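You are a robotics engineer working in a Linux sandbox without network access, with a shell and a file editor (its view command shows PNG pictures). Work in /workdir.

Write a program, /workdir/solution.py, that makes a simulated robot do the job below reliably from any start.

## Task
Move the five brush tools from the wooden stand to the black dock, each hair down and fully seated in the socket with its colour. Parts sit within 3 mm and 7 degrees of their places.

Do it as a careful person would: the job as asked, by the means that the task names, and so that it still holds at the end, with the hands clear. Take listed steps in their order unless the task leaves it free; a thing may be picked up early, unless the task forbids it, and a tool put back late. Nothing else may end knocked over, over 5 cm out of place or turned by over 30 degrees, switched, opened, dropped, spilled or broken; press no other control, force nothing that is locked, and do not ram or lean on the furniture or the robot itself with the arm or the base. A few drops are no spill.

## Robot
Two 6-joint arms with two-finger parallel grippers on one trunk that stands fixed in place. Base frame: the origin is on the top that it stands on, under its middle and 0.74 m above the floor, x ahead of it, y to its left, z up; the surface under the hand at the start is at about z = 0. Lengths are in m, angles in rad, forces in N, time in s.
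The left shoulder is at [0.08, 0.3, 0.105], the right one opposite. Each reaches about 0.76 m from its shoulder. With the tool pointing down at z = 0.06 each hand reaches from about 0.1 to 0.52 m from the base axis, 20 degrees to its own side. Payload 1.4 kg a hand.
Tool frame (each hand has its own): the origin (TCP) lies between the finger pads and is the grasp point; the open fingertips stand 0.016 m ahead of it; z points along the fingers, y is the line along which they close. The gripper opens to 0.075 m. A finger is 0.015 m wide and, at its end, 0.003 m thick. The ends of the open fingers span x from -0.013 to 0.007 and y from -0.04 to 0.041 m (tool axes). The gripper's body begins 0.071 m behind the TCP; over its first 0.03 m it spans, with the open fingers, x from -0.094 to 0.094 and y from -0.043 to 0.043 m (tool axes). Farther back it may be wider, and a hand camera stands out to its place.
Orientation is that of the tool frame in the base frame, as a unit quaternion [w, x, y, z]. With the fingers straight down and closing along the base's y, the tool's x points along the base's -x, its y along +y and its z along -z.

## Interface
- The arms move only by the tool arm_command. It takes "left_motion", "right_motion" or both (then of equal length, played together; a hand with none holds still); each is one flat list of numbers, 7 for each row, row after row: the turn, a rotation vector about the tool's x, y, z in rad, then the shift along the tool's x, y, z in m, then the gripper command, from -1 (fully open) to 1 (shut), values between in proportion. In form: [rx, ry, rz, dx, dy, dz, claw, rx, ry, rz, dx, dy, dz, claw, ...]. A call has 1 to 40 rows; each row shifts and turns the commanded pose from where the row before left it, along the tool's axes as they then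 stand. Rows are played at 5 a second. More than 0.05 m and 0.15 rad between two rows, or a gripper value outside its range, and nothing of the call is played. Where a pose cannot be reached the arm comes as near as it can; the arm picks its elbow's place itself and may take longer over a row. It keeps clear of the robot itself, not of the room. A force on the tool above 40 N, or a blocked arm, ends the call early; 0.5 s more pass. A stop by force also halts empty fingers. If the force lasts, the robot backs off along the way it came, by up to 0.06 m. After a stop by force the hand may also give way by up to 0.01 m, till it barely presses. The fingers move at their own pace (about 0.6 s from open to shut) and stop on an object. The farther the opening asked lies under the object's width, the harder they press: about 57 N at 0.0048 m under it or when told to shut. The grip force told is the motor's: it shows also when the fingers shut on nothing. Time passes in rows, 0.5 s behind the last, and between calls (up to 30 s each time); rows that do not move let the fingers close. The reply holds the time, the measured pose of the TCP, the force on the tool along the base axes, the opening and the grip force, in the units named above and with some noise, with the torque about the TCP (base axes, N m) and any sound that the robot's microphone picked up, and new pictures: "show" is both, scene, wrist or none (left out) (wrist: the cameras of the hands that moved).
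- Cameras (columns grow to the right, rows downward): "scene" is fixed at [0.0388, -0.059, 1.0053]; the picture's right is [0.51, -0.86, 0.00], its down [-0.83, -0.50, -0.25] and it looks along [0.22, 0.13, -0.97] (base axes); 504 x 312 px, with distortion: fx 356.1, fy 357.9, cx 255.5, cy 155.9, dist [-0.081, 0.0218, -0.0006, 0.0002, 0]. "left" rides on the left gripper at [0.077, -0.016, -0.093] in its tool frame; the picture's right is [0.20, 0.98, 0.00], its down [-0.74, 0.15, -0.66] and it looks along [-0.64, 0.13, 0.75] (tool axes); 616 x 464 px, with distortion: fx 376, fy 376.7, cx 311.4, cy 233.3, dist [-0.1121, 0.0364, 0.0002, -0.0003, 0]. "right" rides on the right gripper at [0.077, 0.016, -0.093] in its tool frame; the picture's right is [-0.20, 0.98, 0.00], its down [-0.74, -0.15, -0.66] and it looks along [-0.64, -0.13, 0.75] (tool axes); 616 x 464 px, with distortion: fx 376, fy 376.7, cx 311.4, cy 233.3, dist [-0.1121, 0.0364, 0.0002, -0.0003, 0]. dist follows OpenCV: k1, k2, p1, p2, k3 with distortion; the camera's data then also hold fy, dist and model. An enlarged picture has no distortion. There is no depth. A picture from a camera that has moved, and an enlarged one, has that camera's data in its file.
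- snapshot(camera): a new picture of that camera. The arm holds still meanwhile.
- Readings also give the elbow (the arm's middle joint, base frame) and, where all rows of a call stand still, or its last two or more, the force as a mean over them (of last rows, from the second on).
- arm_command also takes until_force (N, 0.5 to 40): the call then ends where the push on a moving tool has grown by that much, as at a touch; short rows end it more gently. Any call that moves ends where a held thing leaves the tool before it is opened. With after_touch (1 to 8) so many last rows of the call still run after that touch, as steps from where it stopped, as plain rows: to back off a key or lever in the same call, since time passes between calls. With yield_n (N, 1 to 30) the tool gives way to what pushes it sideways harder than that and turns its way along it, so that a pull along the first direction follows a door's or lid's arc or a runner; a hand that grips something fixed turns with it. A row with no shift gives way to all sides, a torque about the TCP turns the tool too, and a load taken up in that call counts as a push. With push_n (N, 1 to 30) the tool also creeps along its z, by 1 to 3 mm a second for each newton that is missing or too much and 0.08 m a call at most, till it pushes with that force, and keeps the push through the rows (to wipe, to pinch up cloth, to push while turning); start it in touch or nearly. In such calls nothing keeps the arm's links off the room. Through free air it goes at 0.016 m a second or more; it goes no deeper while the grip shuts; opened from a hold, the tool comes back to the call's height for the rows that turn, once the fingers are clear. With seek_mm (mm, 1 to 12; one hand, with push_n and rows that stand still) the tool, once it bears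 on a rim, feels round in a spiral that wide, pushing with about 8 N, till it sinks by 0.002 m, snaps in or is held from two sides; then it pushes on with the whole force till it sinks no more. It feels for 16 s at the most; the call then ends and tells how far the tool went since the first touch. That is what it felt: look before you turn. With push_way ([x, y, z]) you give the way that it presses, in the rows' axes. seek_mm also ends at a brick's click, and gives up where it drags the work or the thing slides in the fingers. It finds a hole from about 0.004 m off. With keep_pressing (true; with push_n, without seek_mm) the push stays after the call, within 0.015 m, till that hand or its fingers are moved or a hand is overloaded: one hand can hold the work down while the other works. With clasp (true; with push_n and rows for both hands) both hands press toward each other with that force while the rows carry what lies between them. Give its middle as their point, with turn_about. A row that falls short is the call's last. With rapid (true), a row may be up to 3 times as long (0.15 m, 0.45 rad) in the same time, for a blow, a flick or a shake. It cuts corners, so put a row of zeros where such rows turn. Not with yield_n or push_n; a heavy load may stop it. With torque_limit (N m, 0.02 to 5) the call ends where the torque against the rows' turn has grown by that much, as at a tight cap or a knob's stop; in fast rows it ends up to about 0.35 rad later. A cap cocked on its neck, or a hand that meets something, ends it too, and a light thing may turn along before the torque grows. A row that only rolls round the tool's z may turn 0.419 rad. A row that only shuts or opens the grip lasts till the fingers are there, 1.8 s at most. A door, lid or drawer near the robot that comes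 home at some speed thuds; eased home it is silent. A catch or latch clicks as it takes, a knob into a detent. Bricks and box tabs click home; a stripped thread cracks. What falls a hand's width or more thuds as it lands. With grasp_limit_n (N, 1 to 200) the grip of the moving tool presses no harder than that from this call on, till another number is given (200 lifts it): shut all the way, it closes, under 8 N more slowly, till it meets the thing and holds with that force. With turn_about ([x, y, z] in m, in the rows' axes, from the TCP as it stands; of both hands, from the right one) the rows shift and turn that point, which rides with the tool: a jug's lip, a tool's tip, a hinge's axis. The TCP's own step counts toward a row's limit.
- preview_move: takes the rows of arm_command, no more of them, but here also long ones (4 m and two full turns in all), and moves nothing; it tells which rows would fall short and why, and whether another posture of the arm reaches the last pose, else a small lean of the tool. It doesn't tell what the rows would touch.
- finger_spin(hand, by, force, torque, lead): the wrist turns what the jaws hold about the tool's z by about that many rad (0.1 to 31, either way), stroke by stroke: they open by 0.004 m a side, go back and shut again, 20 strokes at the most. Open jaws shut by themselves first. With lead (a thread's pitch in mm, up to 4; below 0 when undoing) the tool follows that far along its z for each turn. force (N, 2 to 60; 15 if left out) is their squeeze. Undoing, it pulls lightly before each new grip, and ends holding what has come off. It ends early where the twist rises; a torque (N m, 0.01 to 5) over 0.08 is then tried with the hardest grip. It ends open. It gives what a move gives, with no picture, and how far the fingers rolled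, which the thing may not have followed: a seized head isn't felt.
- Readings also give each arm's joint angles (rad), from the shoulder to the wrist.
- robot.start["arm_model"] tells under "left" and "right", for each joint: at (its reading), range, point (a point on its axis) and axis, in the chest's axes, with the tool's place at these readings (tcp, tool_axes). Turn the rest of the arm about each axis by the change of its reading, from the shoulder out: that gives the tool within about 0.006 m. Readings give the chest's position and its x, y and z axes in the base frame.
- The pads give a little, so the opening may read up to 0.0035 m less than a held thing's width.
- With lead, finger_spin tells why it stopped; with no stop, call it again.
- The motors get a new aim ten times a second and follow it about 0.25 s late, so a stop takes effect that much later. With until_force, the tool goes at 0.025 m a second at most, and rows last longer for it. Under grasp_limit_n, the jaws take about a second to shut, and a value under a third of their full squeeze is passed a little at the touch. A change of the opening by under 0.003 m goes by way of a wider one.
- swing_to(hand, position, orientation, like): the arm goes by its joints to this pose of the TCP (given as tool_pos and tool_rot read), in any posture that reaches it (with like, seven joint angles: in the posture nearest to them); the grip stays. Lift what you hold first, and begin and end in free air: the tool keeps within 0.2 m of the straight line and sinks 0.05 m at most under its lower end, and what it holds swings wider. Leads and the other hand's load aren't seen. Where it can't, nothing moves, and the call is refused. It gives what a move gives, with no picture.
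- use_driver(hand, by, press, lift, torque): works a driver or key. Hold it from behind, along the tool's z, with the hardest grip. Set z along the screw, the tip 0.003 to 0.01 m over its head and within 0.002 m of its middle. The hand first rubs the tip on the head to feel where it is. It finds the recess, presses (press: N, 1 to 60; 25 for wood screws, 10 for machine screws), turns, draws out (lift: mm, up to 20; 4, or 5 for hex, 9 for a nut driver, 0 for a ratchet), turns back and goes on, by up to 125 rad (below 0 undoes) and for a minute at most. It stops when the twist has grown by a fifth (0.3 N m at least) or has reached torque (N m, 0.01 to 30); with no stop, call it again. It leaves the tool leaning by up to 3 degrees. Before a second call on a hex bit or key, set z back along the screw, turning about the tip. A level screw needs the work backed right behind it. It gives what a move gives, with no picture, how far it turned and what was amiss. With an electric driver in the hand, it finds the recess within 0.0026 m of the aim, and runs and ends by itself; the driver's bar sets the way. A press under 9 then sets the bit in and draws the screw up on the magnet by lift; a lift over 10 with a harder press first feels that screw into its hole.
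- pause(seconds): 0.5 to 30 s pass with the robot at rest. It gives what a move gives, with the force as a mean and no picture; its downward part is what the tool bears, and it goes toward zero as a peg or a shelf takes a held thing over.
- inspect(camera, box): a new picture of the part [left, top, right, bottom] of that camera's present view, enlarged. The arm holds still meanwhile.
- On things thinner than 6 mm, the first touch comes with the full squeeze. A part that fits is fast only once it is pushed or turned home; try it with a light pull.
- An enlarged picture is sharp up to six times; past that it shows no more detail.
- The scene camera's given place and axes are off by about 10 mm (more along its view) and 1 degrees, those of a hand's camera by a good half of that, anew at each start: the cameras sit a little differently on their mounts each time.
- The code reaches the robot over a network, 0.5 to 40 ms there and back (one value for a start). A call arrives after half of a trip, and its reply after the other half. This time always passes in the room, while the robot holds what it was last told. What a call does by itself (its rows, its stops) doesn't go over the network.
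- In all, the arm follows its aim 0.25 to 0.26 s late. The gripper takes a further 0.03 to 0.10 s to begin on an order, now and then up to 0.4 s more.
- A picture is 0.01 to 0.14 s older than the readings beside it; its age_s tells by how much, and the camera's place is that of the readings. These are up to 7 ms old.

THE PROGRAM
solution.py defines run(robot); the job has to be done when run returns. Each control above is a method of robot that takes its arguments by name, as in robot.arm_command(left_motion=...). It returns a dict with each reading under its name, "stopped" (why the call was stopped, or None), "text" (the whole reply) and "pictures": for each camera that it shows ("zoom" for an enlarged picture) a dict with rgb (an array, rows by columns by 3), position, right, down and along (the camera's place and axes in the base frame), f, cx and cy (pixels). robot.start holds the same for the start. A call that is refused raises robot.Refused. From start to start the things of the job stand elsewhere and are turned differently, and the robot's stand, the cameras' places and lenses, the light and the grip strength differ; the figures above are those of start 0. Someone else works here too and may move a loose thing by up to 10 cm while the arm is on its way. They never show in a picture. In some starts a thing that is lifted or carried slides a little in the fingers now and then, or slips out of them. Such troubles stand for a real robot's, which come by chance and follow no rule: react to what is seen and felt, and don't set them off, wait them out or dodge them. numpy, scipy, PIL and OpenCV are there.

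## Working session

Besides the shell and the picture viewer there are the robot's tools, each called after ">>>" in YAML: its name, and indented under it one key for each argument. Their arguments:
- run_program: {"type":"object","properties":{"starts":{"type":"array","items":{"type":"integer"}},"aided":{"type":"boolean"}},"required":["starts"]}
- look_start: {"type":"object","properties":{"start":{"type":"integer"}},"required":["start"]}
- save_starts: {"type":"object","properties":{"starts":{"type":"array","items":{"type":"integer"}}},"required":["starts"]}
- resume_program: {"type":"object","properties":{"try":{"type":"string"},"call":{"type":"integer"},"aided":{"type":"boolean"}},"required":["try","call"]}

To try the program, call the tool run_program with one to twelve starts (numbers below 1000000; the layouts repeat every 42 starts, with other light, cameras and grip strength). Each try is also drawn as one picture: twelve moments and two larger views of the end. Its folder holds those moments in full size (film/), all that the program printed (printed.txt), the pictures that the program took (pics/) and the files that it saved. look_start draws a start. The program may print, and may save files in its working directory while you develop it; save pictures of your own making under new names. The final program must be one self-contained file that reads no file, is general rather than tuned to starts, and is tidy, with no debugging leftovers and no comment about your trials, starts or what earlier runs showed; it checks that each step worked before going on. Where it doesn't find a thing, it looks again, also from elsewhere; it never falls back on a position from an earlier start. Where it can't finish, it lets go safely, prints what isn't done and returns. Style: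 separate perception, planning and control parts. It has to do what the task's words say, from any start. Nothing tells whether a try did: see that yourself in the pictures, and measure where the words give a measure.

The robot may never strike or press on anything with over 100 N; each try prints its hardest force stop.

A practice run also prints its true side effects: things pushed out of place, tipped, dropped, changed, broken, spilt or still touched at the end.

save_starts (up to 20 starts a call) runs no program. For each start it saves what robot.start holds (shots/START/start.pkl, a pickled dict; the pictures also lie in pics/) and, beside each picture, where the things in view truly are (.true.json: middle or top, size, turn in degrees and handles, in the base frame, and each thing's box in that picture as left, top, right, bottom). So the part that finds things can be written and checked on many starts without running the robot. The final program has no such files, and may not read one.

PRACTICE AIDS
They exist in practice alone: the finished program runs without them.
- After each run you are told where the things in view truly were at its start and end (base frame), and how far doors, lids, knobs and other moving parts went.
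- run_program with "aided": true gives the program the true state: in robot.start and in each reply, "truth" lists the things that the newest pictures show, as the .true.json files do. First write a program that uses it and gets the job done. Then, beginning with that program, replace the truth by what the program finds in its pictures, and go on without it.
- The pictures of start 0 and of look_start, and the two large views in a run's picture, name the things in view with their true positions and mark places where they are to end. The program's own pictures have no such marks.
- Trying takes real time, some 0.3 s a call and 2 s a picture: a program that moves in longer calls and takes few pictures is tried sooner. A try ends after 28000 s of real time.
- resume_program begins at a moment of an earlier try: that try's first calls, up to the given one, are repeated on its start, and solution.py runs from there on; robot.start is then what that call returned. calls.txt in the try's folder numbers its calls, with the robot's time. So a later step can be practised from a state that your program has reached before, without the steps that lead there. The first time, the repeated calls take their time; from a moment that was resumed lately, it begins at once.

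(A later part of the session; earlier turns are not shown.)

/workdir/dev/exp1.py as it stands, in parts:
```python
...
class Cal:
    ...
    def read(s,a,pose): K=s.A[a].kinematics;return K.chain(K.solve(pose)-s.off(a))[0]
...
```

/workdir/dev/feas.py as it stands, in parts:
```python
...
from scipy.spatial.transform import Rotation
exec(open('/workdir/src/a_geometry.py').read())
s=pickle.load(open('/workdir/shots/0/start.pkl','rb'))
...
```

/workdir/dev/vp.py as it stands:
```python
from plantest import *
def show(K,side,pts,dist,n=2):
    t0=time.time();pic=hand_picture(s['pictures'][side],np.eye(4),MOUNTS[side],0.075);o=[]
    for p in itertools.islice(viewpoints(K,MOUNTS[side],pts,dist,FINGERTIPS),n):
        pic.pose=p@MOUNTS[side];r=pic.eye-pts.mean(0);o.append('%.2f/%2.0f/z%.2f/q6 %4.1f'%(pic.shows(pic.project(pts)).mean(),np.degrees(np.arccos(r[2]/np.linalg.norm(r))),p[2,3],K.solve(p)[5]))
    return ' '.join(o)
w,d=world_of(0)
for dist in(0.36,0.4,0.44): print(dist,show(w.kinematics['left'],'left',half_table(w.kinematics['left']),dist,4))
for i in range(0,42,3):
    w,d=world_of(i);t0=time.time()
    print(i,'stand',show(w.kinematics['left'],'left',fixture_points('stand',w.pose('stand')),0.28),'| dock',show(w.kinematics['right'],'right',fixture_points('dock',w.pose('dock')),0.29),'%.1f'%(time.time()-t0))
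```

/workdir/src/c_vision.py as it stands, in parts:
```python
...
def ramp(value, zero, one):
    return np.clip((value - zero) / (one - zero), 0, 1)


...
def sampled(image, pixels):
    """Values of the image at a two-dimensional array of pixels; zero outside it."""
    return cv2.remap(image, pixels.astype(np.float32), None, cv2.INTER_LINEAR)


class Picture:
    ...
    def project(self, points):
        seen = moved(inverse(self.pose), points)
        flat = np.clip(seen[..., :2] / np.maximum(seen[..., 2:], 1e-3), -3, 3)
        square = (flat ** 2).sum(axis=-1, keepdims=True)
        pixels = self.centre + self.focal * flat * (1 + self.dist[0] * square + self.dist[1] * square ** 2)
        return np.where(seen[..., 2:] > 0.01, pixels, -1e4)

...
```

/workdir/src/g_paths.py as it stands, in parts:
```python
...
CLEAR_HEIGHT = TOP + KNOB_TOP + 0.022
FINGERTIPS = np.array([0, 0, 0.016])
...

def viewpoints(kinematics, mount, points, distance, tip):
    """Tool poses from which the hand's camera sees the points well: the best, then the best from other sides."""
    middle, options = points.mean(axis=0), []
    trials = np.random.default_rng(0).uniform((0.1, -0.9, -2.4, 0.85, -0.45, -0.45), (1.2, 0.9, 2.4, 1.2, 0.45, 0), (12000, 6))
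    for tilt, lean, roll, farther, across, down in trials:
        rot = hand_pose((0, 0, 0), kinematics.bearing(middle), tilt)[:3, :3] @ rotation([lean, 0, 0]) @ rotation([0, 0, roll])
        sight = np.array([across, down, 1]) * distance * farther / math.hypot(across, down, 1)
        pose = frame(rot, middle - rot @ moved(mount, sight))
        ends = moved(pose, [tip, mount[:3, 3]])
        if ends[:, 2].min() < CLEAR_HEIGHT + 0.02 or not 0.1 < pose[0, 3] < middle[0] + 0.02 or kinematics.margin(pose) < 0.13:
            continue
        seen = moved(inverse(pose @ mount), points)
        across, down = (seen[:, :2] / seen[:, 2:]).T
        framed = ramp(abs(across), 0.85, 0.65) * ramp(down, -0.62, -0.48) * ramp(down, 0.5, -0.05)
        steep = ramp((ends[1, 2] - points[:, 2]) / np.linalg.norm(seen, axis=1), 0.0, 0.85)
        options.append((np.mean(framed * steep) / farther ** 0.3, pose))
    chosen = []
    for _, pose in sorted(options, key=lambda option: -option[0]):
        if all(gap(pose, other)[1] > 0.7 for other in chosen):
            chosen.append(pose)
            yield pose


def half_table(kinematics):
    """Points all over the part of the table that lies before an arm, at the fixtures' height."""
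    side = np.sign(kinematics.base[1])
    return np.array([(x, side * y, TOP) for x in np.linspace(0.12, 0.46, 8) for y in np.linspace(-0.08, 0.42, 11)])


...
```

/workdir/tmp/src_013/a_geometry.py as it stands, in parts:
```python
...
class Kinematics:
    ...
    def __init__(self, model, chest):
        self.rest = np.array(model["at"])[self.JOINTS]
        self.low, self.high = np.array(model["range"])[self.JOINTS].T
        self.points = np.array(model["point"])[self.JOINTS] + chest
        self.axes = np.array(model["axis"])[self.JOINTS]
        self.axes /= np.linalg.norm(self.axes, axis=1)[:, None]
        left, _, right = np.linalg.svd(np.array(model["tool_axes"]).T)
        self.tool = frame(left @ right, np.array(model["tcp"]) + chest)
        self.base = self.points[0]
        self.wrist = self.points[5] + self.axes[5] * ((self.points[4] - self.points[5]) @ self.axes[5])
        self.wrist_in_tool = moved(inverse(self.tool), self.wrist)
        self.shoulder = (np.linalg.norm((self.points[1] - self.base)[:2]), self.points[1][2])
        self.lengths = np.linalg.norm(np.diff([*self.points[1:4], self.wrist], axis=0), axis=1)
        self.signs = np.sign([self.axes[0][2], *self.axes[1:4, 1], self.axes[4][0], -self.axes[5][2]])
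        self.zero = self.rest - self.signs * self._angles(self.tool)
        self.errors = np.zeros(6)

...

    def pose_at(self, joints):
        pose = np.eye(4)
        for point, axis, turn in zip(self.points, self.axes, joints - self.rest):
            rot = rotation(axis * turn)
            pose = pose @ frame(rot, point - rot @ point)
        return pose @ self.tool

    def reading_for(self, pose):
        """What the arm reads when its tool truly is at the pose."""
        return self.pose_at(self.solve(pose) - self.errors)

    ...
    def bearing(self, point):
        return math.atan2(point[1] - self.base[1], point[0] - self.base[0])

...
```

```bash
cd /workdir; python3 - <<'E'
p='src/a_geometry.py';s=open(p).read()
old=s[s.index('    def pose_at'):s.index('    def reading_for')]
s=s.replace(old,'''    def pose_at(self, joints):
        """The tool's pose at these joint angles, or its poses at many sets of them."""
        pose = np.eye(4)
        for twist, turn in zip(self.twists, (joints - self.rest).T[..., None, None]):
            pose = pose @ (np.eye(4) + np.sin(turn) * twist + (1 - np.cos(turn)) * (twist @ twist))
        return pose @ self.tool

''')
s=s.replace('''        left, _, right = np.linalg.svd''','''        self.twists = np.zeros((6, 4, 4))
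        self.twists[:, :3, :3] = np.cross(np.eye(3), self.axes[:, None])
        self.twists[:, :3, 3] = np.cross(self.points, self.axes)
        left, _, right = np.linalg.svd''')
open(p,'w').write(s)
p='src/g_paths.py';s=open(p).read()
old=s[s.index('def viewpoints'):s.index('def half_table')]
s=s.replace(old,'''def viewpoints(kinematics, mount, points, tip):
    """Tool poses from which the hand's camera sees the points well: the best, then the best from other sides."""
    middle, room = points.mean(axis=0), 0.17
    low, high = kinematics.low + kinematics.errors + room, kinematics.high + kinematics.errors - room
    yaw = kinematics.zero[0] + kinematics.signs[0] * kinematics.bearing(middle)
    low[:4], high[:3] = (yaw - 1.0, low[1], 1.0, high[3] - 0.5), (yaw + 1.0, 0.5, high[2])
    poses = kinematics.pose_at(np.random.default_rng(0).uniform(low, high, (120000, 6)))
    tips, cameras = poses @ np.r_[tip, 1], poses @ mount
    usable = (np.minimum(tips[:, 2], cameras[:, 2, 3]) > CLEAR_HEIGHT + 0.025) & (cameras[:, 2, 2] < -0.3)
    usable &= (np.minimum(tips[:, 0], cameras[:, 0, 3]) > 0.08) & (np.maximum(tips[:, 0], cameras[:, 0, 3]) < middle[0] + 0.03)
    poses, cameras = poses[usable], cameras[usable]
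    rays = points - cameras[:, None, :3, 3]
    seen, lengths = rays @ cameras[:, :3, :3], np.linalg.norm(rays, axis=2)
    across, down = (seen[..., axis] / np.maximum(seen[..., 2], 1e-3) for axis in (0, 1))
    framed = ramp(abs(across), 0.85, 0.6) * ramp(down, -0.62, -0.45) * ramp(down + abs(across) / 4, 0.6, 0.0)
    scores = (framed * ramp(-rays[..., 2] / lengths, 0.0, 0.85) * ramp(lengths, 1.3, 0.28)).mean(axis=1)
    while scores.any():
        pose = poses[scores.argmax()]
        yield pose
        scores[(poses[:, :3, :3] * pose[:3, :3]).sum(axis=(1, 2)) > 1 + 2 * math.cos(0.9)] = 0


''')
open(p,'w').write(s)
p='dev/vp.py';s=open(p).read()
s=s.replace('pts,dist,FINGERTIPS','pts,FINGERTIPS').replace('in(0.36,0.4,0.44)','in(0.36,)').replace("'%.2f/%2.0f/z%.2f/q6 %4.1f'%(","'%.2f/%2.0f/%s/q6 %4.1f'%(").replace("p[2,3],K.solve","p[:3,3],K.solve")
open(p,'w').write(s)
E
cd dev; python3 vp.py
```

```text
0.36 0.59/17/[0.25 0.2  0.28]/q6  1.7 0.53/17/[0.25 0.19 0.26]/q6 -1.8 0.65/28/[0.2  0.11 0.32]/q6  1.5 0.60/42/[0.24 0.27 0.25]/q6 -1.7
0 stand 0.87/29/[0.24 0.24 0.24]/q6 -1.9 0.87/27/[0.22 0.23 0.31]/q6  1.7 | dock 1.00/38/[ 0.2  -0.21  0.23]/q6 -1.9 1.00/23/[ 0.23 -0.16  0.25]/q6  1.9 0.4
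3 stand 0.80/28/[0.3  0.2  0.26]/q6  1.8 0.93/17/[0.32 0.1  0.29]/q6 -1.8 | dock 0.67/19/[ 0.26 -0.2   0.26]/q6 -1.8 0.93/22/[ 0.25 -0.22  0.24]/q6  1.8 0.4
6 stand 0.93/34/[0.2  0.21 0.23]/q6 -1.9 0.80/22/[0.18 0.13 0.27]/q6  1.8 | dock 0.73/23/[ 0.27 -0.22  0.26]/q6 -1.8 0.93/24/[ 0.34 -0.3   0.25]/q6  1.8 0.4
9 stand 0.87/30/[0.23 0.15 0.26]/q6 -1.8 0.87/33/[0.23 0.17 0.25]/q6  1.9 | dock 0.80/21/[ 0.27 -0.3   0.24]/q6  1.8 0.67/18/[ 0.28 -0.29  0.26]/q6 -1.8 0.4
12 stand 0.93/19/[0.29 0.1  0.3 ]/q6 -1.8 1.00/27/[0.27 0.17 0.3 ]/q6  1.8 | dock 0.67/19/[ 0.27 -0.24  0.26]/q6 -1.8 0.87/23/[ 0.26 -0.25  0.24]/q6  1.8 0.4
15 stand 0.80/26/[0.21 0.23 0.23]/q6 -1.9 0.80/25/[0.16 0.17 0.27]/q6  1.7 | dock 0.60/21/[ 0.24 -0.17  0.26]/q6 -1.8 1.00/24/[ 0.25 -0.19  0.25]/q6  1.9 0.4
18 stand 0.80/25/[0.2  0.13 0.26]/q6 -1.8 0.93/28/[0.21 0.14 0.25]/q6  1.9 | dock 0.80/21/[ 0.27 -0.32  0.24]/q6  1.8 0.80/18/[ 0.28 -0.3   0.26]/q6 -1.8 0.3
21 stand 0.87/21/[0.19 0.13 0.27]/q6  1.8 0.87/33/[0.21 0.21 0.23]/q6 -1.9 | dock 0.67/19/[ 0.27 -0.22  0.26]/q6 -1.8 0.87/22/[ 0.26 -0.24  0.24]/q6  1.8 0.5
24 stand 0.80/26/[0.27 0.23 0.26]/q6 -1.8 0.93/26/[0.34 0.31 0.25]/q6  1.8 | dock 0.67/21/[ 0.27 -0.22  0.26]/q6 -1.8 0.93/24/[ 0.34 -0.3   0.25]/q6  1.8 0.5
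27 stand 0.93/20/[0.28 0.1  0.3 ]/q6 -1.8 0.80/30/[0.27 0.2  0.28]/q6  1.7 | dock 0.67/19/[ 0.27 -0.22  0.26]/q6 -1.8 0.87/22/[ 0.26 -0.23  0.24]/q6  1.8 0.5
30 stand 0.93/26/[0.34 0.3  0.25]/q6  1.8 0.80/26/[0.27 0.22 0.26]/q6 -1.8 | dock 0.67/23/[ 0.26 -0.21  0.26]/q6 -1.8 0.93/24/[ 0.34 -0.29  0.25]/q6  1.8 0.5
33 stand 0.87/27/[0.17 0.11 0.26]/q6 -1.8 0.93/29/[0.18 0.12 0.25]/q6  1.9 | dock 0.80/22/[ 0.27 -0.27  0.24]/q6  1.8 0.67/19/[ 0.28 -0.25  0.26]/q6 -1.8 0.5
36 stand 0.80/26/[0.15 0.1  0.26]/q6 -1.8 0.93/29/[0.16 0.11 0.25]/q6  1.9 | dock 0.93/29/[ 0.19 -0.21  0.27]/q6  1.7 0.53/ 9/[ 0.25 -0.19  0.22]/q6 -1.7 0.4
39 stand 0.87/25/[0.27 0.11 0.25]/q6 -1.7 0.93/30/[0.26 0.12 0.24]/q6  1.0 | dock 0.80/25/[ 0.27 -0.31  0.24]/q6  1.8 0.73/21/[ 0.28 -0.29  0.26]/q6 -1.8 0.4
```

```bash
cd /workdir; python3 - <<'E'
p='src/g_paths.py';s=open(p).read()
old=s[s.index('def viewpoints'):s.index('def half_table')]
s=s.replace(old,'''def viewpoints(kinematics, view, points, tip):
    """Tool poses from which the hand's camera sees the points well: the best, then the best from other sides.

    view is a picture of that camera in tool axes.
    """
    middle, room = points.mean(axis=0), 0.17
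    low, high = kinematics.low + kinematics.errors + room, kinematics.high + kinematics.errors - room
    yaw = kinematics.zero[0] + kinematics.signs[0] * kinematics.bearing(middle)
    low[:4], high[:2] = (yaw - 1.0, low[1], 1.0, high[3] - 0.5), (yaw + 1.0, 0.5)
    poses = kinematics.pose_at(np.random.default_rng(0).uniform(low, high, (120000, 6)))
    tips, cameras = poses @ np.r_[tip, 1], poses @ view.pose
    usable = (np.minimum(tips[:, 2], cameras[:, 2, 3]) > CLEAR_HEIGHT + 0.025) & (cameras[:, 2, 2] < -0.4)
    usable &= (np.minimum(tips[:, 0], cameras[:, 0, 3]) > 0.08) & (np.maximum(tips[:, 0], cameras[:, 0, 3]) < middle[0] + 0.03)
    poses, rays = poses[usable][:30000], points - cameras[usable][:30000, None, :3, 3]
    free = cv2.distanceTransform(np.pad(1 - view.hidden[1:-1, 1:-1], 1), cv2.DIST_L2, 3)
    framed = ramp(sampled(free, view.project((points - poses[:, None, :3, 3]) @ poses[:, :3, :3])), 0, 40)
    lengths = np.linalg.norm(rays, axis=2)
    scores = (framed * ramp(-rays[..., 2] / lengths, -0.2, 0.85) * ramp(lengths, 1.6, 0.28)).mean(axis=1)
    while scores.any():
        pose = poses[scores.argmax()]
        yield pose
        scores[(poses[:, :3, :3] * pose[:3, :3]).sum(axis=(1, 2)) > 1 + 2 * math.cos(0.9)] = 0


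''')
open(p,'w').write(s)
p='dev/vp.py';s=open(p).read()
s=s.replace('viewpoints(K,MOUNTS[side],','viewpoints(K,copy.copy(pic),')
open(p,'w').write(s)
E
cd dev; python3 vp.py
```

```text
0.36 0.74/28/[0.18 0.14 0.34]/q6  1.7 0.64/24/[0.23 0.21 0.31]/q6 -1.8 0.69/52/[0.23 0.38 0.22]/q6 -1.9 0.51/16/[0.27 0.19 0.23]/q6  1.7
0 stand 1.00/27/[0.22 0.19 0.28]/q6  1.8 0.87/19/[0.25 0.2  0.22]/q6 -1.7 | dock 1.00/24/[ 0.22 -0.16  0.24]/q6  1.8 1.00/38/[ 0.2  -0.21  0.23]/q6 -1.9 0.5
3 stand 1.00/28/[0.27 0.12 0.31]/q6  1.5 0.93/20/[0.3  0.11 0.3 ]/q6 -1.8 | dock 1.00/32/[ 0.22 -0.13  0.25]/q6  1.8 1.00/49/[ 0.27 -0.32  0.2 ]/q6 -1.7 0.5
6 stand 0.93/34/[0.2  0.21 0.23]/q6 -1.9 0.80/22/[0.18 0.13 0.27]/q6  1.8 | dock 1.00/24/[ 0.29 -0.24  0.24]/q6  1.3 1.00/48/[ 0.26 -0.35  0.25]/q6 -1.7 0.5
9 stand 1.00/31/[0.18 0.12 0.32]/q6  1.8 0.93/26/[0.29 0.14 0.26]/q6 -1.5 | dock 1.00/32/[ 0.27 -0.21  0.25]/q6  1.8 1.00/41/[ 0.28 -0.38  0.2 ]/q6 -1.7 0.5
12 stand 1.00/27/[0.27 0.17 0.3 ]/q6  1.8 0.93/19/[0.29 0.1  0.3 ]/q6 -1.8 | dock 1.00/32/[ 0.25 -0.16  0.25]/q6  1.8 1.00/42/[ 0.29 -0.33  0.2 ]/q6 -1.7 0.5
15 stand 0.80/26/[0.21 0.23 0.23]/q6 -1.9 0.87/18/[0.18 0.19 0.22]/q6  1.7 | dock 1.00/32/[ 0.18 -0.15  0.29]/q6  1.8 0.87/22/[ 0.22 -0.15  0.22]/q6 -1.7 0.4
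18 stand 1.00/35/[0.16 0.1  0.23]/q6  1.8 1.00/25/[0.15 0.05 0.23]/q6 -1.8 | dock 1.00/36/[ 0.24 -0.2   0.26]/q6  1.8 1.00/41/[ 0.27 -0.4   0.2 ]/q6 -1.7 0.4
21 stand 0.87/22/[0.21 0.15 0.22]/q6  1.4 0.93/24/[0.2  0.17 0.24]/q6 -1.9 | dock 1.00/32/[ 0.24 -0.15  0.25]/q6  1.8 1.00/41/[ 0.29 -0.31  0.2 ]/q6 -1.7 0.5
24 stand 1.00/35/[0.22 0.19 0.29]/q6  1.8 1.00/25/[0.27 0.14 0.23]/q6 -1.8 | dock 1.00/21/[ 0.28 -0.24  0.24]/q6  1.3 1.00/50/[ 0.27 -0.33  0.2 ]/q6 -1.7 0.5
27 stand 1.00/35/[0.22 0.19 0.36]/q6  1.8 0.93/25/[0.3  0.15 0.27]/q6 -1.8 | dock 1.00/32/[ 0.23 -0.14  0.25]/q6  1.8 1.00/49/[ 0.27 -0.33  0.2 ]/q6 -1.7 0.4
30 stand 0.93/26/[0.34 0.3  0.25]/q6  1.8 1.00/30/[0.26 0.16 0.24]/q6  1.2 | dock 1.00/23/[ 0.28 -0.23  0.24]/q6  1.3 1.00/48/[ 0.26 -0.35  0.25]/q6 -1.7 0.5
33 stand 1.00/26/[0.15 0.08 0.27]/q6  1.4 1.00/26/[0.11 0.04 0.23]/q6 -1.8 | dock 1.00/32/[ 0.26 -0.18  0.25]/q6  1.8 1.00/41/[ 0.29 -0.35  0.2 ]/q6 -1.7 0.6
36 stand 1.00/32/[0.12 0.11 0.29]/q6  1.5 0.93/28/[0.15 0.09 0.28]/q6 -1.8 | dock 1.00/32/[ 0.19 -0.14  0.26]/q6  1.8 1.00/38/[ 0.22 -0.3   0.25]/q6  1.0 0.5
39 stand 0.93/34/[0.25 0.16 0.24]/q6 -1.7 0.93/25/[0.27 0.12 0.24]/q6  1.6 | dock 1.00/ 6/[ 0.35 -0.29  0.26]/q6  1.8 1.00/43/[ 0.27 -0.39  0.2 ]/q6 -1.7 0.7
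```

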